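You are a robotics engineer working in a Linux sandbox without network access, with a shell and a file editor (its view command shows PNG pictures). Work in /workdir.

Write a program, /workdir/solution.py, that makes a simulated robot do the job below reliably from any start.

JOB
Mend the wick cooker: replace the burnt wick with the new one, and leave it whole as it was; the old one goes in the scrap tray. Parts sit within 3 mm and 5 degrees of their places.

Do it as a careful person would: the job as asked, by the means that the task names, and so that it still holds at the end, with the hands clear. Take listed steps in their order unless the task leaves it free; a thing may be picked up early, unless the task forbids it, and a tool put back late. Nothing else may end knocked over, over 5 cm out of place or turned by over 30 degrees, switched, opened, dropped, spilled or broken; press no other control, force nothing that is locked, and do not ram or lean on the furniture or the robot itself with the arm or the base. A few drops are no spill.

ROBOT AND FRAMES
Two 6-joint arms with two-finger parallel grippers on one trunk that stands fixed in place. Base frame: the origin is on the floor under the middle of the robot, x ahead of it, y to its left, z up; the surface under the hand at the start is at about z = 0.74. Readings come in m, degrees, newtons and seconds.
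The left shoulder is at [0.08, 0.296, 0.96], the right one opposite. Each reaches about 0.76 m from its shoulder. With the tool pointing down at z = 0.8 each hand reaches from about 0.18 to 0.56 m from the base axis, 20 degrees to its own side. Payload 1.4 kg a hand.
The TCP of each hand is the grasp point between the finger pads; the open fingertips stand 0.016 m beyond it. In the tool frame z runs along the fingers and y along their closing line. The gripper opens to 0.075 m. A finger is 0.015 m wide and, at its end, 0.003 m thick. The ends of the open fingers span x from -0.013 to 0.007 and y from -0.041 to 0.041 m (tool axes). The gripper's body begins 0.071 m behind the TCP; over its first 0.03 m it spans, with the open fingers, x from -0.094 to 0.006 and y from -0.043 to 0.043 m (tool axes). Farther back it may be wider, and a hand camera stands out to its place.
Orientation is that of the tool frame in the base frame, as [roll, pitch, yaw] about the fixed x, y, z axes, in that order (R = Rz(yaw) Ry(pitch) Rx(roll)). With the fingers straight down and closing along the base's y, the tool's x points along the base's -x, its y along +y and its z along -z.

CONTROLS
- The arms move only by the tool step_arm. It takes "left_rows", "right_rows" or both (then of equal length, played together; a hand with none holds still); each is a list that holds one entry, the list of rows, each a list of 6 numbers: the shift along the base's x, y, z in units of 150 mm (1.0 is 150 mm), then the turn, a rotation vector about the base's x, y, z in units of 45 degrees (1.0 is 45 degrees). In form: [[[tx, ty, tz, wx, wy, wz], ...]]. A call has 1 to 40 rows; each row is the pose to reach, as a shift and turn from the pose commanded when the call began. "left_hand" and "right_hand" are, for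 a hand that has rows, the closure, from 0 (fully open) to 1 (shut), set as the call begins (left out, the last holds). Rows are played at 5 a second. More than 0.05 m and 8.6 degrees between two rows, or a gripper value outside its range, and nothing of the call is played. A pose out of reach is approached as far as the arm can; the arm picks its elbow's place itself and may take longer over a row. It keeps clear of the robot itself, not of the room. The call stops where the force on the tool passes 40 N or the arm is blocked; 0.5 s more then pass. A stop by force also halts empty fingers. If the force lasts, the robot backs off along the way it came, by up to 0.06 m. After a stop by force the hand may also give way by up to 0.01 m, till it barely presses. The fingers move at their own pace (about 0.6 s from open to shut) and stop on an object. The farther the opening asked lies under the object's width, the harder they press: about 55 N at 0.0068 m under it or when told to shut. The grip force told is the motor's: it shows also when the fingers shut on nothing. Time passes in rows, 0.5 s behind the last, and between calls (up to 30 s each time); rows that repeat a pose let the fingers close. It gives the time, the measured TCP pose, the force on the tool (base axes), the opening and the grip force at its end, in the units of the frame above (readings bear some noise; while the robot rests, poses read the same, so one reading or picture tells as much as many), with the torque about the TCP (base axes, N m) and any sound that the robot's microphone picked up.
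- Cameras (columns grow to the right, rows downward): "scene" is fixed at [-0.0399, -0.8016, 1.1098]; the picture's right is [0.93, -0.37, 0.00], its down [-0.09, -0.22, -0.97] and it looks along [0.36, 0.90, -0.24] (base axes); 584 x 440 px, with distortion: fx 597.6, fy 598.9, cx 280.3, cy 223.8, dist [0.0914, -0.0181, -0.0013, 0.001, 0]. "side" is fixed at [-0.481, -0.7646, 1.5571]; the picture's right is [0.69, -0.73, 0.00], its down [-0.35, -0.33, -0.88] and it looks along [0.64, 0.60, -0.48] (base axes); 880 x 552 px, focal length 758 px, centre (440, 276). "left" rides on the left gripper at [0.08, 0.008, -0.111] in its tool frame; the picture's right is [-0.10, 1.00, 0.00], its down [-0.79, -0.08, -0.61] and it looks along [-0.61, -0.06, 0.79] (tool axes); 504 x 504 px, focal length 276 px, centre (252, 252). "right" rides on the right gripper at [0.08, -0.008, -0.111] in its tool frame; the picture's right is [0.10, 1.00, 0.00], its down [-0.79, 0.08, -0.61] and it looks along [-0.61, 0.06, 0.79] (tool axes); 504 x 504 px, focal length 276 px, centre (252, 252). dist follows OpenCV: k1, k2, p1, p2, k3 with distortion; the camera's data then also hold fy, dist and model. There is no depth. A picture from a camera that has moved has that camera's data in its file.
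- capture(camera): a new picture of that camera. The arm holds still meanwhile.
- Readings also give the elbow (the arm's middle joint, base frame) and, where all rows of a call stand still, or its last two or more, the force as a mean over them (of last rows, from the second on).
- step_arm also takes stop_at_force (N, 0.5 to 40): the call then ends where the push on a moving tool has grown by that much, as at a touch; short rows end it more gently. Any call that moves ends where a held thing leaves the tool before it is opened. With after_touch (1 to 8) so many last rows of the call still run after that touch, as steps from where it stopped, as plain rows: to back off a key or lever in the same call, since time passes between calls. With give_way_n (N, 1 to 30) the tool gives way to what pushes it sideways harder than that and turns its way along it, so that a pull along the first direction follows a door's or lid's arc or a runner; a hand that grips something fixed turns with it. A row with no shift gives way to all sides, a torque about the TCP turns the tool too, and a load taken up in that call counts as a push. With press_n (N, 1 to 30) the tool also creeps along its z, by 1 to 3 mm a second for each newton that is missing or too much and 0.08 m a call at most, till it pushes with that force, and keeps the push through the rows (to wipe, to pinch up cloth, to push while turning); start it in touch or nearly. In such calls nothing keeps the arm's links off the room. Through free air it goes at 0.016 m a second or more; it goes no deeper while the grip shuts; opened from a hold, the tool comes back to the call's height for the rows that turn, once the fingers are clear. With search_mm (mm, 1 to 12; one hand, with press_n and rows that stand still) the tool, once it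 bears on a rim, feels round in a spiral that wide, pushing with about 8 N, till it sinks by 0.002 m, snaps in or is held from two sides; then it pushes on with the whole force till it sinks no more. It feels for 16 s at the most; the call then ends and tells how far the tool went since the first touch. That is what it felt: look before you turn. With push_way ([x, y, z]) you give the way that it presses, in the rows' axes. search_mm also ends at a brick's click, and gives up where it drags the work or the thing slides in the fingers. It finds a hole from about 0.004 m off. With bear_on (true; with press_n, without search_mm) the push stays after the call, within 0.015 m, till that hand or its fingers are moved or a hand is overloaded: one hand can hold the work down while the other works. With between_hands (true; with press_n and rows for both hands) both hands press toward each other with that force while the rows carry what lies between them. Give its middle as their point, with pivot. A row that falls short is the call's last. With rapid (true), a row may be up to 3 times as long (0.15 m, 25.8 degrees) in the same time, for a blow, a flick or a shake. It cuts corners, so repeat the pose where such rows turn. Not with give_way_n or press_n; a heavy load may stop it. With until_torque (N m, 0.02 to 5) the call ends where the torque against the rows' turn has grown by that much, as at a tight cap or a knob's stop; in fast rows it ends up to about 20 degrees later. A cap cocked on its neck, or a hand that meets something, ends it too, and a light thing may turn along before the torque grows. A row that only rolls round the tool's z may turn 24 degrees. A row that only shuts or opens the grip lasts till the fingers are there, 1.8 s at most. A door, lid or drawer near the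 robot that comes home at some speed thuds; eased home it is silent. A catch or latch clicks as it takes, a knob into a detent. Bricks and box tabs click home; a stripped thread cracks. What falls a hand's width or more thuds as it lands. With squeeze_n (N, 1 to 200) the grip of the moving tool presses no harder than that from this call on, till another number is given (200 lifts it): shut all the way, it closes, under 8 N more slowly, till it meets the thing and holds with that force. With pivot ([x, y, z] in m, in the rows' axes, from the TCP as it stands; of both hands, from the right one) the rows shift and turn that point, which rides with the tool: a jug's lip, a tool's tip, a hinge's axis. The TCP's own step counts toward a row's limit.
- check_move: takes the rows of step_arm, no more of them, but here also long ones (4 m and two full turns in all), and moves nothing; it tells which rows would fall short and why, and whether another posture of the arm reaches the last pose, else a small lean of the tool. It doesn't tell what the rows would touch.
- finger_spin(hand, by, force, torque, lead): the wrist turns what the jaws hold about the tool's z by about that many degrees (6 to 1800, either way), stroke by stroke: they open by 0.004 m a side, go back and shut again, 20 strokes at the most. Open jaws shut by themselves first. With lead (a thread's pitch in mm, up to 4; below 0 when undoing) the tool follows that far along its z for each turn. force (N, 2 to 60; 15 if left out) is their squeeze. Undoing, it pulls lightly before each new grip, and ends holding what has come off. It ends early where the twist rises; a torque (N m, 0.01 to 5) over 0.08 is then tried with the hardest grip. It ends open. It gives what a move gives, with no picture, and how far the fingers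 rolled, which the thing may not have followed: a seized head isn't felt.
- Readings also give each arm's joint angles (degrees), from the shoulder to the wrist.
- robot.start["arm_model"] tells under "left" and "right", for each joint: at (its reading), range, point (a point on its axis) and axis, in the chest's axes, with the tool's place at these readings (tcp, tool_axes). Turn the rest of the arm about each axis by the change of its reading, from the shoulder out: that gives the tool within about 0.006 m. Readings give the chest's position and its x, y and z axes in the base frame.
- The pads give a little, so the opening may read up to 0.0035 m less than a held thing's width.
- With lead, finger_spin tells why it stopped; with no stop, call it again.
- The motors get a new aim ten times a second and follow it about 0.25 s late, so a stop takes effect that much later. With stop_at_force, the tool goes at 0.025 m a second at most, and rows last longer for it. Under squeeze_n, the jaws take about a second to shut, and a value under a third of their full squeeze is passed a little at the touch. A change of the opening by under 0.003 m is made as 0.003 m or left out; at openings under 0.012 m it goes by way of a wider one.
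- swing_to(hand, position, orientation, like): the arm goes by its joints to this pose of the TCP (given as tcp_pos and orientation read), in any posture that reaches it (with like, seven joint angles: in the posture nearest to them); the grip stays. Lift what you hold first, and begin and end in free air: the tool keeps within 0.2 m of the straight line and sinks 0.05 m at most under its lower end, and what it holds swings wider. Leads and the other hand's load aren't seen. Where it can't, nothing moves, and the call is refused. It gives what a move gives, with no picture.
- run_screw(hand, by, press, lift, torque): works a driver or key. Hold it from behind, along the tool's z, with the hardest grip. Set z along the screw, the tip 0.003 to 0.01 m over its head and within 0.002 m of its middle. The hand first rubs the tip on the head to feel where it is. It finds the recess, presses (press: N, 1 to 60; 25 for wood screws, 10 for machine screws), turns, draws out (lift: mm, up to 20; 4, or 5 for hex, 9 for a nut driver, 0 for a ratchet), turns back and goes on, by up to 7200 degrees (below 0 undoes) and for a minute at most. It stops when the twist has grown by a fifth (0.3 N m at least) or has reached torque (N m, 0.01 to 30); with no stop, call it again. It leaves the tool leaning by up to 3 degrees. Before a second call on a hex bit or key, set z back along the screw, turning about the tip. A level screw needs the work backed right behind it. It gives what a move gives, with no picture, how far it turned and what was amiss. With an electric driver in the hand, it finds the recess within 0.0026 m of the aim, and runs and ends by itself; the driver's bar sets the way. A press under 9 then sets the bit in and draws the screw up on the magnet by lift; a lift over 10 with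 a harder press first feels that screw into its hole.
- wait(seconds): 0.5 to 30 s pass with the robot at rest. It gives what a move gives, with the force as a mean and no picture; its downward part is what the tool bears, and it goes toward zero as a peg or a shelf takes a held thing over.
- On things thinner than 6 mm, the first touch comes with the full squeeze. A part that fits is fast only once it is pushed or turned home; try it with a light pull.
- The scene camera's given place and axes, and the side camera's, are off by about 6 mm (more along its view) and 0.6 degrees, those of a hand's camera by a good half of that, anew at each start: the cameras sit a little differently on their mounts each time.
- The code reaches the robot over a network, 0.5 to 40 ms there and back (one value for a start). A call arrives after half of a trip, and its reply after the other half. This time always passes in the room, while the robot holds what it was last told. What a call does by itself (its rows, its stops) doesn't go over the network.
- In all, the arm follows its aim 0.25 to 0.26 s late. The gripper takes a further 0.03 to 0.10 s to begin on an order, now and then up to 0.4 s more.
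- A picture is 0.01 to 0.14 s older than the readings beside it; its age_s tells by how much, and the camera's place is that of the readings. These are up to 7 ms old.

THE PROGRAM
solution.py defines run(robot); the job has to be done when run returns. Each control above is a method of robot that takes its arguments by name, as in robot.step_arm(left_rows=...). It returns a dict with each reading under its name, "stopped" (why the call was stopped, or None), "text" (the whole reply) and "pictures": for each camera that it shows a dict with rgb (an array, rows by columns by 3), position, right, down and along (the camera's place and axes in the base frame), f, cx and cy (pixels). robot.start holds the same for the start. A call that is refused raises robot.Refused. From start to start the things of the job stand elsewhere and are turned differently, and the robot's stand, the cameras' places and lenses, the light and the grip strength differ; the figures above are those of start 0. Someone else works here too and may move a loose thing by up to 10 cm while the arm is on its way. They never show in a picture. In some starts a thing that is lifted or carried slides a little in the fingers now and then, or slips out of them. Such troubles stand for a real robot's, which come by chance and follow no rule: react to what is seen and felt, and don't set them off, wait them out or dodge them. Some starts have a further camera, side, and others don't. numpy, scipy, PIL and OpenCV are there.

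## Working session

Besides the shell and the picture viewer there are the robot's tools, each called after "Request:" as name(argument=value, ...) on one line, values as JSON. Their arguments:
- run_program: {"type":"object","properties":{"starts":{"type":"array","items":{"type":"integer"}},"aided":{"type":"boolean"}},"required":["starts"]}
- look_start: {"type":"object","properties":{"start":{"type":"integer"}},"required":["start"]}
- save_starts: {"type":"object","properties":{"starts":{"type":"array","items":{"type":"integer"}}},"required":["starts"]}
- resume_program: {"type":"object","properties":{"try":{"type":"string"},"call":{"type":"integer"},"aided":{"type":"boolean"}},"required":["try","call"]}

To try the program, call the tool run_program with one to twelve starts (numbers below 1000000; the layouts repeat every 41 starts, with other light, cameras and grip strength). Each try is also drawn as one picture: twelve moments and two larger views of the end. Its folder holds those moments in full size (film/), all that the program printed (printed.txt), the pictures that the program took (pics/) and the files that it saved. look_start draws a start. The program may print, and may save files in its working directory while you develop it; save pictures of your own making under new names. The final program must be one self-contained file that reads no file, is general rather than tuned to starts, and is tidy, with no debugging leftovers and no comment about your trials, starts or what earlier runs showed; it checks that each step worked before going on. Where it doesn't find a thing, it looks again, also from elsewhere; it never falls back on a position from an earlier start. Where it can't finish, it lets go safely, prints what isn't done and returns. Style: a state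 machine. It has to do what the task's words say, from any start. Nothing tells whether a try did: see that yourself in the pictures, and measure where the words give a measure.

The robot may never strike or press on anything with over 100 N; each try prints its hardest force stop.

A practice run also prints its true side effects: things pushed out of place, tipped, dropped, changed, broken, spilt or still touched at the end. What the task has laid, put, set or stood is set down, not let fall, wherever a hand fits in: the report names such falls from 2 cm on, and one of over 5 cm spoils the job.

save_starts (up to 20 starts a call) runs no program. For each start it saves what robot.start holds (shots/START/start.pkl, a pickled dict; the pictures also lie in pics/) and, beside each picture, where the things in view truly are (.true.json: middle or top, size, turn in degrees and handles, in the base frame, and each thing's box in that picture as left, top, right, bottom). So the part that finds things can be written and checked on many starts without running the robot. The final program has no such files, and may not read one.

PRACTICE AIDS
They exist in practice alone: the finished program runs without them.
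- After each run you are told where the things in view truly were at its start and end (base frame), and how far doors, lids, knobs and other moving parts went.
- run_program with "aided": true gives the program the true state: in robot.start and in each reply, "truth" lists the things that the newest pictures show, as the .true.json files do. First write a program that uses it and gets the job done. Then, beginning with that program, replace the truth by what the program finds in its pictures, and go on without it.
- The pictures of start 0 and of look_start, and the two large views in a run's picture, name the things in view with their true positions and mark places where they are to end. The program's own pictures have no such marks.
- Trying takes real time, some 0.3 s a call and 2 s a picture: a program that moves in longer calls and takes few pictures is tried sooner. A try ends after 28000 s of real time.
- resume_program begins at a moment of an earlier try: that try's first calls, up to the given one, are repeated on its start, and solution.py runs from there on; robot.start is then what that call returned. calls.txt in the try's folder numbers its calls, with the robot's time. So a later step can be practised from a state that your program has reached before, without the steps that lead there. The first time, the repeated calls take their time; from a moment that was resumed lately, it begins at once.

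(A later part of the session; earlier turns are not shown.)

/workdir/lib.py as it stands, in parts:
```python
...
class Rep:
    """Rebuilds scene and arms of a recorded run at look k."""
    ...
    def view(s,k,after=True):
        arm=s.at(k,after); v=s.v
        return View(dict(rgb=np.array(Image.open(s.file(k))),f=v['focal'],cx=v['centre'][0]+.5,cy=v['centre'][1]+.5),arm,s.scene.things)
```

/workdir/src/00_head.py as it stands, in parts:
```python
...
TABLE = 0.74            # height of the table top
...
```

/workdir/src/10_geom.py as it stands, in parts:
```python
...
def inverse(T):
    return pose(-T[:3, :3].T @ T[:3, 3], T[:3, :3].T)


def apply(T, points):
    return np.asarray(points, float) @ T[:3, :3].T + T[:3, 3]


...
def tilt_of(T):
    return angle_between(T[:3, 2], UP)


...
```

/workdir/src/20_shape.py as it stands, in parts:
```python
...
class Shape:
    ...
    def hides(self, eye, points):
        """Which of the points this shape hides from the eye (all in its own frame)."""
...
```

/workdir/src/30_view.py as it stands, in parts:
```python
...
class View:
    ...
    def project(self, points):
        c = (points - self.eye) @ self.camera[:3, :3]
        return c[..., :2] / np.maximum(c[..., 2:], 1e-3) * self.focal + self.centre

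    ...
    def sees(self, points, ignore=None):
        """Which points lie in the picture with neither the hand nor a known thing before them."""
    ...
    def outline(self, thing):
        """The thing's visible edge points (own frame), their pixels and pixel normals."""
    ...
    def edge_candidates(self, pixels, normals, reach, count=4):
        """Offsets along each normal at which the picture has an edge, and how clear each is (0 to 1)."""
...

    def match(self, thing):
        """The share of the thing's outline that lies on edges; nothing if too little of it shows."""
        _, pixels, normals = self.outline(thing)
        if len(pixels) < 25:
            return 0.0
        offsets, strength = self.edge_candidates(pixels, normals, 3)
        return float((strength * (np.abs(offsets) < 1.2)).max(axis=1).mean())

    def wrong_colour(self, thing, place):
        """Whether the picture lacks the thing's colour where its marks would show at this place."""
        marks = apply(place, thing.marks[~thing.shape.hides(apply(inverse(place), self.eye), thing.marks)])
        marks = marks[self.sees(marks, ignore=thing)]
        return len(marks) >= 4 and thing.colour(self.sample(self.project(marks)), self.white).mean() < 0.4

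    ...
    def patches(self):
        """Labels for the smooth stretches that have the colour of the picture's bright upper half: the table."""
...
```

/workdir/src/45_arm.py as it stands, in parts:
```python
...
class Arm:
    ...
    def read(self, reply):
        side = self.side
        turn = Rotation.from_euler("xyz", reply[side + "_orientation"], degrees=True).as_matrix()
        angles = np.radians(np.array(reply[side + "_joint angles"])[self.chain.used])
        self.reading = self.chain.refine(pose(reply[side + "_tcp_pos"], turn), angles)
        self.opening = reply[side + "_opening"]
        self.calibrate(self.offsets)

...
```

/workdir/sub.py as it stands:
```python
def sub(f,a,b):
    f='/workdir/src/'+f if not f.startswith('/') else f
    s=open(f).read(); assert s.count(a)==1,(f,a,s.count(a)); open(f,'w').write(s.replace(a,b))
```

View /workdir/v/a.png

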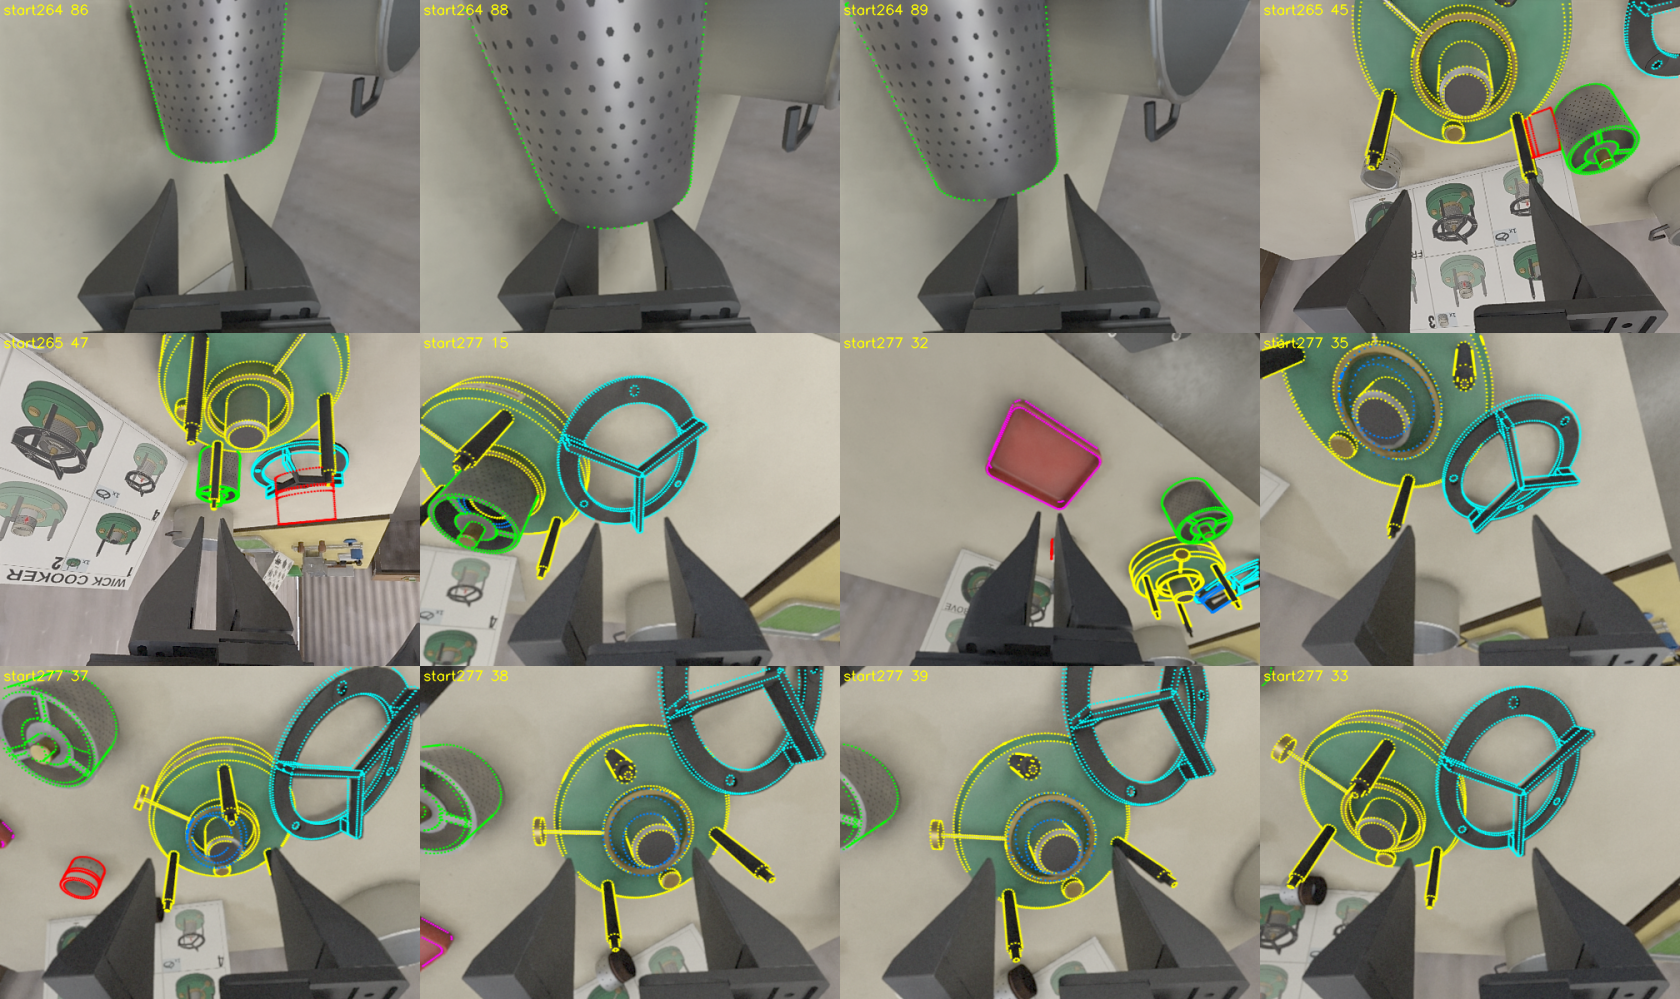

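```bash
cd /workdir && cat > /tmp/e11.py <<'EOF'
import sys; sys.path.insert(0,'/workdir')
from sub import sub
f='30_view.py'
sub(f,'''    def match(self, thing):
        """The share of the thing's outline that lies on edges; nothing if too little of it shows."""
        _, pixels, normals = self.outline(thing)
        if len(pixels) < 25:
            return 0.0
        offsets, strength = self.edge_candidates(pixels, normals, 3)
        return float((strength * (np.abs(offsets) < 1.2)).max(axis=1).mean())
''','''    def on_edges(self, pixels, normals):
        """For each point of an outline, how clear an edge it lies on."""
        offsets, strength = self.edge_candidates(pixels, normals, 3)
        return (strength * (np.abs(offsets) < 1.2)).max(axis=1)

    def match(self, thing):
        """The share of the thing's outline that lies on edges; nothing if too little of it shows."""
        _, pixels, normals = self.outline(thing)
        return float(self.on_edges(pixels, normals).mean()) if len(pixels) >= 25 else 0.0

    def shows_through(self, part, place):
        """How well the outlines that a lost part would hide at this place are seen all the same."""
        back, behind = inverse(place), []
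        for thing in self.things:
            points, pixels, normals = self.outline(thing) if thing.known and thing is not part else ([], [], [])
            if len(points):
                hidden = part.shape.hides(apply(back, self.eye), apply(back @ thing.place, points))
                behind.extend(self.on_edges(pixels, normals)[hidden])
        return sum(behind) / (len(behind) + 10)
''')
s=open('src/'+f).read()
open('src/'+f,'w').write(s)
EOF
python3 /tmp/e11.py; cat > /tmp/d.py <<'EOF'
import sys; sys.path.insert(0,'/workdir')
from lib import *
import os,re
# all accepted finds of lost parts in recorded runs, with the see-through measure
for run in sys.argv[1:]:
    r=Rep(run); V=r.rec['views']; out=[]
    for k in range(9,len(V)):
        if 'after' not in V[k]: continue
        b={n:l for n,p,l in V[k]['things']}; a={n:l for n,p,l in V[k]['after'][1]}
        for n in a:
            if b[n] is None and a[n] is not None and n not in('cooker','scrap tray'):
                v=r.view(k); p=next(t for t in r.scene.parts if t.name==n); P=p.place; q=v.match(p); wc=v.wrong_colour(p,P)
                pts=apply(P,p.body.cloud*[.9,.9,.8]+[0,0,.1*p.top]); px=v.project(pts[v.sees(pts,ignore=p)]).round().astype(int); pat=(v.patches[px[:,1],px[:,0]]>0).mean()
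                p.parent,p.local=None,None
                out.append(f'{k}{n[0]}:q{q:.2f} th{v.shows_through(p,P):.2f} p{pat:.1f} t{tilt_of(P):.0f} z{(P[2,3]-TABLE)*1e3:.0f}'+' WC'*int(wc))
    print(run[4:],' | '.join(out))
EOF
python3 /tmp/d.py $(ls runs | grep ^017) 016_start254 016_start251 014_start212
```

```text
start261 55b:q0.57 th0.73 p0.0 t154 z129
start263 40n:q0.59 th0.00 p0.0 t179 z49 | 89c:q0.72 th0.00 p0.0 t89 z37 | 90c:q0.68 th0.00 p0.0 t89 z37 | 91c:q0.67 th0.00 p0.0 t89 z38 | 92c:q0.69 th0.00 p0.0 t90 z37 | 93c:q0.66 th0.00 p0.0 t89 z37
start264 38b:q0.73 th0.00 p0.0 t90 z27 | 44b:q0.54 th0.14 p0.0 t90 z27 | 85c:q0.70 th0.00 p0.0 t90 z41 | 89c:q0.66 th0.00 p0.2 t90 z42 | 98c:q0.72 th0.00 p0.2 t90 z41 | 102c:q0.72 th0.00 p0.2 t90 z40 | 106c:q0.72 th0.00 p0.2 t90 z40 | 111c:q0.70 th0.00 p0.2 t90 z39 | 117c:q0.70 th0.00 p0.2 t90 z38 | 121c:q0.73 th0.00 p0.2 t90 z37 | 125c:q0.70 th0.00 p0.2 t90 z38
start265 21c:q0.82 th0.08 p0.0 t0 z55 | 45n:q0.52 th0.26 p0.0 t91 z27 | 47n:q0.55 th0.30 p0.7 t163 z178 WC
start266 14p:q0.73 th0.00 p0.0 t0 z-0 | 30b:q0.71 th0.02 p0.0 t90 z30
start271 33b:q0.54 th0.01 p0.0 t89 z53 | 39b:q0.71 th0.01 p0.0 t180 z50 | 73n:q0.69 th0.00 p0.0 t180 z50
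start274 52c:q0.64 th0.00 p0.0 t0 z-0
start277 15p:q0.66 th0.03 p0.0 t20 z30 | 32b:q0.63 th0.29 p0.0 t151 z92 | 35b:q0.59 th0.67 p0.0 t152 z152 | 37b:q0.55 th0.57 p0.0 t144 z133 | 43b:q0.71 th0.31 p0.0 t28 z40 WC | 49b:q0.63 th0.00 p0.0 t91 z26 | 52b:q0.55 th0.00 p0.0 t90 z25
start254 16p:q0.57 th0.03 p0.0 t47 z132
start251 38n:q0.78 th0.00 p0.0 t1 z-0
start212 78b:q0.53 th0.00 p0.0 t0 z0
```

```bash
cd /workdir && ls && wc -l src/*.py dev.py && cat mk.sh && cat dev.py
```

```text
ba.py
baf.py
calib.py
dev.py
dims.json
dry.py
ev.sh
ex_base.py
ex_dis.py
ex_id.py
fo.py
fr.py
fr2.py
kin.py
lg.sh
lib.py
mk.sh
mont.py
obs0.pkl
obs8.pkl
old
pics
plot.py
pu.py
runs
shots
sim.py
solution.py
src
start0
sub.py
t1.py
t10.py
t11.py
t12.py
t13.py
t14.py
t15.py
t16.py
t17.py
t18.py
t19.py
t2.py
t20.py
t3.py
t4.py
t5.py
t6.py
t7.py
t8.py
t9.py
tab.py
v
vw.py
    34 src/00_head.py
   114 src/10_geom.py
   128 src/20_shape.py
   218 src/25_parts.py
   328 src/30_view.py
    51 src/40_chain.py
   184 src/45_arm.py
   287 src/50_scene.py
   322 src/60_plan.py
   245 src/70_skills.py
   162 src/80_job.py
    85 dev.py
  2158 total
#!/bin/sh
cd /workdir; cat src/*.py > solution.py; [ "$1" = final ] || cat dev.py >> solution.py; python3 -c "import ast;ast.parse(open('solution.py').read())"; wc -l solution.py


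# ======== development logging
import pickle as _pk, time as _tm, traceback as _tb
np.set_printoptions(suppress=True,precision=1,linewidth=200,formatter={'float':lambda x:'%.1f'%x})
_K=np.repeat([1e3,57.3],3); _L=open('log.txt','w'); _views=[]; _st={'n':0,'t':0,'t0':_tm.time()}
def _log(*a): print(f"[{_st['n']} {_st['t']:.0f}s]",*a,file=_L,flush=True)
def _wrap(cls,name,before=None,after=None):
    f=getattr(cls,name); static=isinstance(cls.__dict__[name],staticmethod)
    def g(*a,**k):
        c=before(*a,**k) if before else None
        r=f(*a,**k)
        if after: after(r,c,*a,**k)
        return r
    g.__name__=name; setattr(cls,name,staticmethod(g) if static else g)
def _snap(things): return [(t.name,None if t.parent is None else getattr(t.parent,'name','arm_'+getattr(t.parent,'side','')),t.local) for t in things]
def _look(v,c,sc,arm):
    _views.append(dict(call=_st['n'],side=arm.side,reading=arm.reading,offsets=arm.offsets,doubt=arm.doubt,mount=arm.mount,opening=arm.opening,things=_snap(sc.things),last={t.name:t.last_seen for t in sc.things},fallen=[t.name for t in sc.things if t.fallen],focal=v.focal,centre=v.centre)); v.rec=_views[-1]; _st['sc']=sc
    _log('LOOK',len(_views)-1,arm.side,arm.place[:3,3]*1e3)
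_wrap(Scene,'look',after=_look)
def _acc(r,c,f):
    v=f.view; v.rec['after']=(v.arm.offsets,_snap(v.things)); out=[]
    for t,p in zip(f.free,c):
        s=f'{t.name} q{f.matches[t]:.2f}'+('' if p is None else f' d{difference(t.local,p)*_K}' )
        if t.parent is None: s+=f' at{t.place[:2,3]*1e3} {turn_of(t.place):.1f}'+(f' z{(t.place[2,3]-TABLE)*1e3:.0f} tilt{tilt_of(t.place):.0f}' if t.fallen or tilt_of(t.place)>1 else '')
        elif isinstance(t.parent,Arm) and np.linalg.norm((t.place-_st['sc'].cooker.place)[:2,3])<.03: o=inverse(_st['sc'].cooker.place)@t.place; s+=f' REL{o[:3,3]*1e3} tilt{tilt_of(o):.1f} turn{turn_of(o):.1f}'
        elif isinstance(t.parent,Arm): s+=f' z{(t.place[2,3]-TABLE)*1e3:.1f} tilt{tilt_of(t.place):.1f}'
        else: s+=f' loc{t.local[:3,3]*1e3} tilt{tilt_of(t.local):.1f} turn{turn_of(t.local):.1f}'
        out.append(s)
    _log('   fit',' | '.join(out),'off',np.degrees(v.arm.offsets))
_wrap(Fit,'accept',lambda f:[t.local for t in f.free],_acc)
_oab=Scene.accept_best
def _accept_best(sc,fits,least=FAIR_MATCH):
    fits=list(fits); r=_oab(sc,fits,least)
    if not r: _log('   nofit',[t.name for t in fits[0].free] if fits else '',sorted([round(float(f.quality),2) for f in fits])[::-1][:6])
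    return r
Scene.accept_best=_accept_best
_wrap(Scene,'measure_mount',after=lambda r,c,v:_log('   mount',round(r[0],2),difference(r[1],v.arm.mount)*_K))
_wrap(Arm,'follow',lambda a,p:a.q,lambda r,c,a,p:_log('  follow',a.side[0],len(p),'err',difference(a.place,a.chain.forward(p[-1])[0])[:3]*1e3,'jerr',np.degrees(a.q-p[-1])*10,'run',np.degrees(p[-1]-c)))
_pul=[]; _calls=[]
_DROPS=2; _CHANCE=0.4
_ofollow=Arm.follow
def _follow(a,path):
    if _DROPS and a.load and len(path)>=14 and not a.load.tipped:
        rng=_st.setdefault('rng',np.random.default_rng(int(abs(a.robot.start['left_joint angles'][1]*1e3+a.robot.start['left_wrist_force'][0]*1e4+a.robot.start['right_tcp_pos'][0]*1e5))))
        ck=_st['sc'].cooker.place; feet=np.array([(a.chain.forward(q)[0]@a.load.local)[:3,3] for q in path]); r=np.linalg.norm((feet-ck[:3,3])[:,:2],axis=1)
        w=np.where((r>.015)&(r<.1+a.load.radius),1,.05); w[:2]=0; w[-1]=0
        if _st.get('drops',0)<_DROPS and rng.random()<_CHANCE and w.max()==1:
            k=rng.choice(len(path),p=w/w.sum()); _st['drops']=_st.get('drops',0)+1
            _ofollow(a,path[:k+1]); msg=f'TEST DROP {a.load.name} r{r[k]*1e3:.0f} z{(feet[k,2]-TABLE)*1e3:.0f}'
            a.grip(min(a.opening+.008,OPEN),rows=2); _ofollow(a,path[k+1:k+4]); raise Trouble(msg)
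    _ofollow(a,path)
Arm.follow=_follow
_wrap(Arm,'pulse',lambda a,ch:(a.q,a.place,a.stuck.copy()),lambda r,c,a,ch:(_pul.append((a.side,ch,a.q-c[0],c[2],c[0],a.load and a.load.name)),_st.get('in') or _log('  pulse want',(a.jacobian@ch)[:3]*1e3,'got',difference(a.place,c[1])[:3]*1e3)))
_wrap(Arm,'settle',lambda a,T,w,point=(0,0,0):(_st.__setitem__('in',1),_st['n'],a.miss(T,w,point)),lambda r,c,a,T,w,point=(0,0,0):(_st.__setitem__('in',0),_log(f'  settle {c[2]:.1f}->{a.miss(T,w,point):.1f} in {_st["n"]-c[1]}',a.error(T,point)*_K)))
_wrap(Arm,'grip',after=lambda r,c,a,o,*x,**k:_log('  grip',a.side[0],o,'->',a.opening))
def _pl(p,c,pl,part,*x,**k):
    if p is None: return _log(' plan',part.name,'NONE')
    T=p.place@p.grasp; _log(' plan',part.name,p.arm.side,f'cost {p.cost:.1f} lean {180-tilt_of(T):.0f} swing {wrap(heading_of(T)-p.arm.heading_to(T[:3,3])):.0f} to',getattr(p.parent,'name','table'),p.place[:3,3]*1e3)
_wrap(Planner,'plan',after=_pl)
for _n in('pick','set_down','seat','search','recover'): _wrap(Hands,_n,lambda h,*a,_n=_n,**k:_log('==',_n,*[getattr(x,'name',getattr(x,'side','')) for x in a]))
_wrap(Job,'inspect',lambda j:_log('== inspect'))
_ti=Trouble.__init__
def _tinit(s,m): _ti(s,m); _log('!!TROUBLE',m)
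Trouble.__init__=_tinit
class _R:
    def __init__(s,r): s.r=r; s.start=r.start; s.Refused=r.Refused
    def __getattr__(s,n):
        def g(**k):
            _st['n']+=1
            try: r=getattr(s.r,n)(**k)
            except s.r.Refused as e: _log('!!REFUSED',e); raise
            _st['t']=r.get('time_s') or _st['t']
            if n!='capture': _calls.append((_st['n'],k,{a:b for a,b in r.items() if a!='pictures'},[(p.name,p.parent.side) for p in _st['sc'].parts if isinstance(p.parent,Arm)]))
            txt=[l for l in r['text'].split('\n') if any(w in l.lower() for w in('sound','heard','short','thud','click'))]
            if txt or r.get('stopped'): _log('!!TEXT',r.get('stopped'),txt)
            return r
        return g
def run(robot):
    job=Job(_R(robot))
    try: job.run()
    except Exception: _tb.print_exc(file=_L); print(_tb.format_exc()[-600:])
    finally:
        print('calls',_st['n'],'looks',len(_views),'robot s',_st['t'],'real s',round(_tm.time()-_st['t0']),'cpu',round(_tm.process_time()))
        _pk.dump(dict(views=_views,pulses=_pul,calls=_calls,bare=job.scene.table.bare,start={k:v for k,v in robot.start.items() if k not in('pictures','truth')}),open('rec.pkl','wb')); _L.flush()
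```

```bash
cd /workdir && cat src/00_head.py src/10_geom.py src/20_shape.py src/25_parts.py
```

```text
import collections
import contextlib
import functools
import itertools

import cv2
import numpy as np
from scipy.linalg import block_diag
from scipy.ndimage import maximum_filter1d
from scipy.spatial import ConvexHull
from scipy.spatial.transform import Rotation

TABLE = 0.74            # height of the table top
TABLE_MIDDLE = (0.45, 0.0)
OPEN = 0.075            # widest opening of a gripper

# The cooker, measured from the middle of its foot; its control knob points along -y.
DECK = 0.055
COLLAR_TOP = 0.069
TUBE_TOP = 0.099
LEG_TOP = 0.140
PIN_TOP = 0.152
LEG_CIRCLE = 0.0791
LEG_ANGLES = (90, 210, 330)
BAR_ANGLES = (30, 150, 270)

# The round bodies of its parts: bore, radius and height.
SUPPORT_RING = (0.068, 0.090, 0.0058)
CHIMNEY_TUBE = (0.0353, 0.0391, 0.0795)
WICK_TUBE = (0.0231, 0.028, 0.050)

TRAY_SIZE = np.array([0.148, 0.118, 0.029])
TRAY_FLOOR = 0.004

# ---------------------------------------------------------------- geometry

UP = np.array([0.0, 0.0, 1.0])


def rot(vector):
    return cv2.Rodrigues(np.asarray(vector, float))[0]


def rotvec(matrix):
    return Rotation.from_matrix(matrix[:3, :3]).as_rotvec()


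def rot_z(degrees):
    return rot(UP * np.radians(degrees))


def unit(v):
    return v / np.maximum(np.linalg.norm(v, axis=-1, keepdims=True), 1e-12)


def squared(matrix):
    """The rotation nearest to the matrix."""
    u, _, vt = np.linalg.svd(np.asarray(matrix, float))
    return u @ vt


def pose(position=(0, 0, 0), rotation=None):
    T = np.eye(4)
    T[:3, 3] = position
    if rotation is not None:
        T[:3, :3] = rotation
    return T


def inverse(T):
    return pose(-T[:3, :3].T @ T[:3, 3], T[:3, :3].T)


def apply(T, points):
    return np.asarray(points, float) @ T[:3, :3].T + T[:3, 3]


def shifted(T, shift):
    return pose(T[:3, 3] + shift, T[:3, :3])


def nudged(T, step):
    """T shifted by step[:3] and turned about its own origin by step[3:], in the outer axes."""
    return pose(T[:3, 3] + step[:3], rot(step[3:]) @ T[:3, :3])


def difference(A, B):
    """The step that nudges B onto A."""
    return np.r_[A[:3, 3] - B[:3, 3], rotvec(A[:3, :3] @ B[:3, :3].T)]


def wrap(angle, period=360.0):
    return (angle + period / 2) % period - period / 2


def bearing(v):
    return float(np.degrees(np.arctan2(v[1], v[0])))


def angle_between(a, b):
    return float(np.degrees(np.arctan2(np.linalg.norm(np.cross(a, b)), a @ b)))


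def swing(a, b):
    """The shortest rotation that takes direction a to direction b."""
    return rot(unit(np.cross(a, b)) * np.radians(angle_between(a, b)))


def polar(radius, degrees, z=0.0):
    a = np.radians(degrees)
    return np.array([radius * np.cos(a), radius * np.sin(a), z])


def ring_points(radius, z, count=24):
    return np.array([polar(radius, 360 * k / count, z) for k in range(count)])


def box_corners(low, high):
    return np.array(list(itertools.product(*zip(low, high))), float)


def tool_rotation(heading, lean):
    """Fingers closing level, pointing down but leant forward by lean degrees toward the heading."""
    return rot_z(heading) @ rot([0, -np.radians(lean), 0]) @ np.diag([-1.0, 1.0, -1.0])


def heading_of(tool):
    return bearing(tool[:3, 1]) - 90


def lean_of(tool):
    return bearing(np.roll(rot_z(-heading_of(tool)) @ tool[:3, 2], 1) * [-1, 1, 1])


def righting(tool):
    """The turn that brings a hand which is rolled, or leans back or far forward, to an easy attitude."""
    return rotvec(tool_rotation(heading_of(tool), np.clip(lean_of(tool), 10, 50)) @ tool[:3, :3].T)


def tilt_of(T):
    return angle_between(T[:3, 2], UP)


def turn_of(T):
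    """How far a pose that is about upright is turned about the vertical."""
    return bearing([T[0, 0] + T[1, 1], T[1, 0] - T[0, 1]])


# ---------------------------------------------------------------- shapes

class Shape:
    """A rigid thing as its creases, its round walls (for outlines) and the solids that hide things."""

    SPACING = 0.003
    COARSE = 0.015
    SKIN = 0.0003

    def __init__(self):
        self.points, self.tangents = np.zeros((0, 3)), np.zeros((0, 3))
        self.walls, self.tubes, self.hulls = [], [], []
        self.cloud = np.zeros((0, 3))

    def crease(self, points, tangents):
        self.points = np.vstack([self.points, points])
        self.tangents = np.vstack([self.tangents, np.broadcast_to(tangents, points.shape)])

    def line(self, a, b):
        a, b = np.asarray(a, float), np.asarray(b, float)
        n = max(1, round(np.linalg.norm(b - a) / self.SPACING))
        self.crease(a + np.outer((np.arange(n) + 0.5) / n, b - a), unit(b - a))

    def circle(self, radius, z, frame=np.eye(4), sweep=2 * np.pi):
        n = max(8, round(sweep * radius / self.SPACING))
        a = sweep * (np.arange(n) + 0.5) / n
        self.crease(apply(frame, np.c_[radius * np.cos(a), radius * np.sin(a), np.full(n, z)]),
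                    np.c_[-np.sin(a), np.cos(a), np.zeros(n)] @ frame[:3, :3].T)

    def wall(self, r0, z0, r1, z1, frame=np.eye(4), bore=0.0):
        """A cylinder or cone about the frame's z, solid down to the bore."""
        self.walls.append((frame, r0, z0, r1, z1, max(1, round((z1 - z0) / self.SPACING * 1.5))))
        self.tubes.append((inverse(frame), bore, min(r0, r1), z0, z1))
        for share in np.linspace(0, 1, 2 + int((z1 - z0) / self.COARSE)):
            radius = r0 + share * (r1 - r0)
            ring = ring_points(radius, z0 + share * (z1 - z0), 4 + int(6 * radius / self.COARSE))
            self.cloud = np.vstack([self.cloud, apply(frame, ring)])

    def tube(self, bore, radius, z0, z1, frame=np.eye(4)):
        self.wall(radius, z0, radius, z1, frame, bore)
        for r in (bore, radius):
            if r > 0:
                self.circle(r, z0, frame)
                self.circle(r, z1, frame)

    def hull(self, corners):
        solid = ConvexHull(corners)
        self.hulls.append(np.unique(solid.equations.round(7), axis=0))
        for i, j in {pair for face in solid.simplices for pair in itertools.combinations(sorted(face), 2)}:
            a, b = solid.points[[i, j]]
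            self.cloud = np.vstack([self.cloud, np.linspace(a, b, 2 + int(np.linalg.norm(b - a) / self.COARSE))])

    def box(self, low, high, frame=np.eye(4)):
        corners = apply(frame, box_corners(low, high))
        for i, j in itertools.combinations(range(8), 2):
            if i ^ j in (1, 2, 4):
                self.line(corners[i], corners[j])
        self.hull(corners)

    def edges(self, eye):
        """Points and tangents of all creases and of the outlines seen from the eye (own frame)."""
        points, tangents = [self.points], [self.tangents]
        for frame, r0, z0, r1, z1, n in self.walls:
            e = apply(inverse(frame), eye)
            cosine = (r0 + (e[2] - z0) * (r1 - r0) / (z1 - z0)) / max(np.hypot(e[0], e[1]), 1e-6)
            if abs(cosine) >= 1:
                continue
            along = (np.arange(n) + 0.5) / n
            for side in (-1, 1):
                angle = bearing(e) + side * np.degrees(np.arccos(cosine))
                a, b = apply(frame, [polar(r0, angle, z0), polar(r1, angle, z1)])
                points.append(a + np.outer(along, b - a))
                tangents.append(np.tile(unit(b - a), (n, 1)))
        return np.vstack(points), np.vstack(tangents)

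    def hides(self, eye, points):
        """Which of the points this shape hides from the eye (all in its own frame)."""
        hidden = np.zeros(len(points), bool)
        skin = self.SKIN
        with np.errstate(divide="ignore", invalid="ignore"):
            for frame, bore, radius, z0, z1 in self.tubes:
                e = apply(frame, eye)
                d = apply(frame, points) - e
                ta, tb = (z0 + skin - e[2]) / d[:, 2], (z1 - skin - e[2]) / d[:, 2]
                enter, leave = np.maximum(np.minimum(ta, tb), 0), np.minimum(np.maximum(ta, tb), 1)
                a = d[:, 0] ** 2 + d[:, 1] ** 2
                middle = -(d[:, :2] @ e[:2]) / a
                miss = e[:2] @ e[:2] - middle ** 2 * a
                half = np.sqrt(((radius - skin) ** 2 - miss) / a)
                enter, leave = np.maximum(enter, middle - half), np.minimum(leave, middle + half)
                hit = enter < leave
                if bore > 0:
                    half = np.sqrt(((bore + skin) ** 2 - miss) / a)
                    hit &= ~((enter > middle - half) & (leave < middle + half))
                hidden |= hit
            for planes in self.hulls:
                outside = planes[:, :3] @ eye + planes[:, 3] + skin
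                rate = (points - eye) @ planes[:, :3].T
                t = -outside / rate
                enter = np.where(rate < 0, t, 0).max(axis=1, initial=0)
                leave = np.where(rate >= 0, t, 1).min(axis=1, initial=1)
                hidden |= enter < leave
        return hidden

    def distance(self, points):
        """A lower bound of how far the nearest of the points (own frame) is from the solids."""
        nearest = np.inf
        for frame, bore, radius, z0, z1 in self.tubes:
            p = apply(frame, points)
            r = np.hypot(p[:, 0], p[:, 1])
            radial = np.maximum(r - radius, bore - r if bore > 0 else -1.0)
            axial = np.maximum(z0 - p[:, 2], p[:, 2] - z1)
            outside = np.hypot(np.maximum(radial, 0), np.maximum(axial, 0))
            nearest = min(nearest, (outside + np.minimum(np.maximum(radial, axial), 0)).min())
        for planes in self.hulls:
            nearest = min(nearest, (points @ planes[:, :3].T + planes[:, 3]).max(axis=1).min())
        return nearest


def gap(shape, place, other, other_place, enough=0.04):
    """The room between two placed shapes, measured up to enough."""
    room = enough
    between = inverse(other_place) @ place
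    for points, solid in ((apply(between, shape.cloud), other), (apply(inverse(between), other.cloud), shape)):
        near = ((points > solid.cloud.min(axis=0) - enough) & (points < solid.cloud.max(axis=0) + enough)).all(axis=1)
        if near.any():
            room = min(room, solid.distance(points[near]))
    return room
# ---------------------------------------------------------------- the things of the job

def cooker_shape():
    shape = Shape()
    shape.wall(0.095, 0.0044, 0.095, 0.0482)
    shape.wall(0.095, 0.0482, 0.089, DECK)
    shape.wall(0.0225, DECK, 0.0225, 0.0958)
    shape.wall(0.0225, 0.0958, 0.0185, TUBE_TOP)
    for radius, z in ((0.095, 0.0044), (0.095, 0.026), (0.095, 0.0482), (0.089, DECK),
                      (0.0225, DECK), (0.0225, 0.0958), (0.0185, TUBE_TOP)):
        shape.circle(radius, z)
    shape.tube(0.0416, 0.046, DECK, COLLAR_TOP)
    for angle in LEG_ANGLES:
        leg = pose(polar(LEG_CIRCLE, angle))
        shape.tube(0, 0.0063, DECK, LEG_TOP, leg)
        shape.wall(0.0038, LEG_TOP, 0.0038, 0.1497, leg)
        shape.wall(0.0038, 0.1497, 0.0019, PIN_TOP, leg)
        shape.circle(0.0019, PIN_TOP, leg)
    shape.tube(0, 0.0119, DECK, 0.064, pose(polar(0.0682, 31)))
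    spindle = pose([0, 0, 0.0623], rot([np.pi / 2, 0, 0]))
    shape.wall(0.0012, 0.046, 0.0012, 0.104, spindle)
    shape.tube(0, 0.0128, 0.104, 0.110, spindle)
    return shape


def tube_shape(bore, radius, height):
    shape = Shape()
    shape.tube(bore, radius, 0, height)
    return shape


def support_shape():
    shape = tube_shape(*SUPPORT_RING)
    for angle in BAR_ANGLES:
        bar = pose(rotation=rot_z(angle))
        shape.box([0, -0.0032, 0.0183], [0.0889, 0.0032, 0.0333], bar)
        shape.box([0.0681, -0.0032, 0.0058], [0.0889, 0.0032, 0.0193], bar)
    for angle in LEG_ANGLES:
        shape.circle(0.0043, 0.0063, pose(polar(LEG_CIRCLE, angle)))
    return shape


def chimney_shape():
    shape = tube_shape(*CHIMNEY_TUBE)
    shape.tube(0, 0.0181, 0.079, 0.0795)
    shape.tube(0, 0.0076, 0.0795, 0.099)
    for angle in (0, 120, 240):
        shape.box([0.0171, -0.003, 0.079], [0.0363, 0.003, 0.0795], pose(rotation=rot_z(angle)))
    return shape


def wick_shape():
    shape = tube_shape(*WICK_TUBE)
    for z in (0.0281, 0.0333, 0.0347):
        shape.circle(0.028, z)
    return shape


def tray_shape():
    shape = Shape()
    corner, wall, height = 0.015, 0.002, TRAY_SIZE[2]
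    for quarter in range(4):
        side = pose(rotation=rot_z(90 * quarter))
        x, y = np.roll(TRAY_SIZE[:2], quarter) / 2
        for inset, z in ((0, 0.006), (wall, height)):
            shape.line(*apply(side, [[x - inset, corner - y, z], [x - inset, y - corner, z]]))
            shape.circle(corner - inset, z, side @ pose([x - corner, y - corner, 0]), np.pi / 2)
        shape.hull(apply(side, box_corners([x - wall, corner / 2 - y, 0], [x, y - corner / 2, height])))
    shape.hull(box_corners([*(wall - TRAY_SIZE[:2] / 2), 0], [*(TRAY_SIZE[:2] / 2 - wall), TRAY_FLOOR]))
    return shape


def finger_edges(opening, side, frame):
    """The finger edges that a hand's own camera sees, put into the given frame."""
    corners = 0.001 * np.array([
        [6.52, 2.08, 15.94], [6.37, 7.21, -11.63], [6.62, 22.1, -47.73], [5.56, -0.54, 14.48], [-5.39, 0.07, 15.96],
        [-17.28, 0.03, 2.25], [-56.04, 2.37, -42.27], [9.4, 2.71, -62.97], [7.17, 22.44, -61.43]])
    shape = Shape()
    shape.SPACING = 0.0015
    for sign in (-1, 1):
        finger = apply(frame, (corners + [0, opening / 2, 0]) * [1, sign, 1])
        heel = [(7, 8)] if (sign < 0) == (side == "left") else []
        for i, j in [(0, 1), (1, 2), (3, 4), (4, 5), (5, 6), (3, 7), (0, 3)] + heel:
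            shape.line(finger[i], finger[j])
    return shape


@functools.lru_cache(None)
def hand_shape(opening, margin=0.0):
    """The fingers and the gripper's body, in the tool frame."""
    shape = Shape()
    outline = [(6.5, 16, 2.5), (-5.5, 16, 2.5), (7, -48, 22.5), (9, -63, 23), (-56, -42, 12), (-76, -63, 23)]
    finger = 0.001 * np.array([[x, y, z] for x, z, thickness in outline for y in (0, thickness)])
    finger += margin * np.sign(finger - [0, 0.001, 0])
    for sign in (-1, 1):
        shape.hull((finger + [0, opening / 2, 0]) * [1, sign, 1])
    half = max(0.048, opening / 2 + 0.024) + margin
    shape.hull(box_corners([-0.094, -half, -0.105], [0.010, half, -0.062 + margin]))
    shape.wall(0.042, -0.23, 0.042, -0.105, pose([-0.042, 0, 0]))
    return shape


def camera_shape():
    """The hand camera and its stalk, in the tool frame."""
    shape = Shape()
    shape.hull(np.vstack([box_corners([0.068, -0.026, -0.135], [0.103, 0.026, -0.098]),
                          box_corners([-0.01, -0.01, -0.18], [0, 0.01, -0.15])]))
    return shape


def trunk_shape():
    """The shelf on which the arms stand."""
    shape = Shape()
    shape.hull(box_corners([-0.05, -0.42, 0.84], [0.15, 0.42, 0.895]))
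    return shape


def is_green(rgb, _):
    return (rgb[..., 1] > 1.25 * rgb[..., 0] + 4) & (rgb[..., 1] > rgb[..., 2])


def is_red(rgb, _):
    return rgb[..., 0] > 1.5 * np.maximum(rgb[..., 1], rgb[..., 2]) + 10


def is_pale(rgb, white):
    return rgb.min(axis=-1) > 0.45 * white


def is_dark(rgb, white):
    return rgb.mean(axis=-1) < 0.55 * white


def is_brass(rgb, _):
    return rgb[..., 0] > 1.45 * rgb[..., 2] + 4


class Thing:
    """A thing and where it is believed to be: on the table, on another thing or in a hand.

    marks: points of it that have the given colour; period: the turn after which it looks the same, 0 if it is round."""

    def __init__(self, name, shape, colour=None, marks=None, period=360):
        self.name, self.shape = name, shape
        self.colour, self.marks, self.period = colour, marks, period
        self.parent, self.local = None, None
        self.last_seen, self.fallen, self.slack = None, False, 0.0

    @property
    def radius(self):
        return np.linalg.norm(self.shape.points[:, :2], axis=1).max()

    @property
    def known(self):
        return self.local is not None and (not isinstance(self.parent, Thing) or self.parent.known)

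    @property
    def place(self):
        return self.local if self.parent is None else self.parent.place @ self.local

    def relative(self, place):
        local = place if self.parent is None else inverse(self.parent.place) @ place
        return pose(local[:3, 3], squared(local[:3, :3]))

    def put(self, place, parent=None):
        self.parent = parent
        self.local = self.relative(place)

    def lose(self):
        self.last_seen = self.place
        self.parent, self.local = None, None

    def lineage(self):
        """The thing itself and all that carries it."""
        if isinstance(self.parent, Thing):
            return [self, *self.parent.lineage()]
        return [self] if self.parent is None else [self, self.parent]


class Part(Thing):
    """A part of the cooker that comes off.

    pad: the height at which it is pinched; width: what it measures there; opening and force: of the fingers.
    seat, entry, clear: the height of its foot over the cooker's when it sits, first engages and is drawn free."""

    def __init__(self, *looks, body, weight, pad, width, opening, force, seat, entry, clear):
        super().__init__(*looks)
        self.body, self.end_for_end = tube_shape(*body), pose(body[2] * UP, rot([np.pi, 0, 0]))
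        self.weight, self.pad, self.width, self.opening, self.force = weight, pad, width, opening, force
        self.seat, self.entry, self.clear = seat, entry, clear
        self.top = self.shape.points[:, 2].max()
        self.failed_grasps, self.failed_spots = [], []

    @property
    def tipped(self):
        return tilt_of(self.place) > 25

    def rests(self, tilts, lifts=(0.0,)):
        """Poses of the body over a spot of the table: tilted in every direction, with its lowest point so high."""
        step, rests = 0.8 / np.hypot(self.radius, self.top / 2), []
        for tilt, lift in itertools.product(tilts, lifts):
            count = max(1, round(360 * np.sin(np.radians(tilt)) / min(step, 15)))
            for k in range(count):
                turn = rot(polar(np.radians(tilt), 360 * k / count))
                cloud = self.body.cloud @ turn.T
                if lift + np.ptp(cloud[:, 2]) / 2 < PIN_TOP + 0.02:
                    rests.append(pose([*-cloud.mean(axis=0)[:2], lift - cloud[:, 2].min()], turn))
        return rests

    def grasp(self, heading, lean, along=0.0):
        """The tool's pose in the part's frame."""
        return pose(polar(along, heading, self.pad), tool_rotation(heading, lean)) @ pose([0, 0, -0.009])

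    def fills(self, opening):
        """Whether fingers shut to this opening have the part between them."""
        return max(self.width / 2, self.width - 0.012) < opening < self.width + 0.006
```

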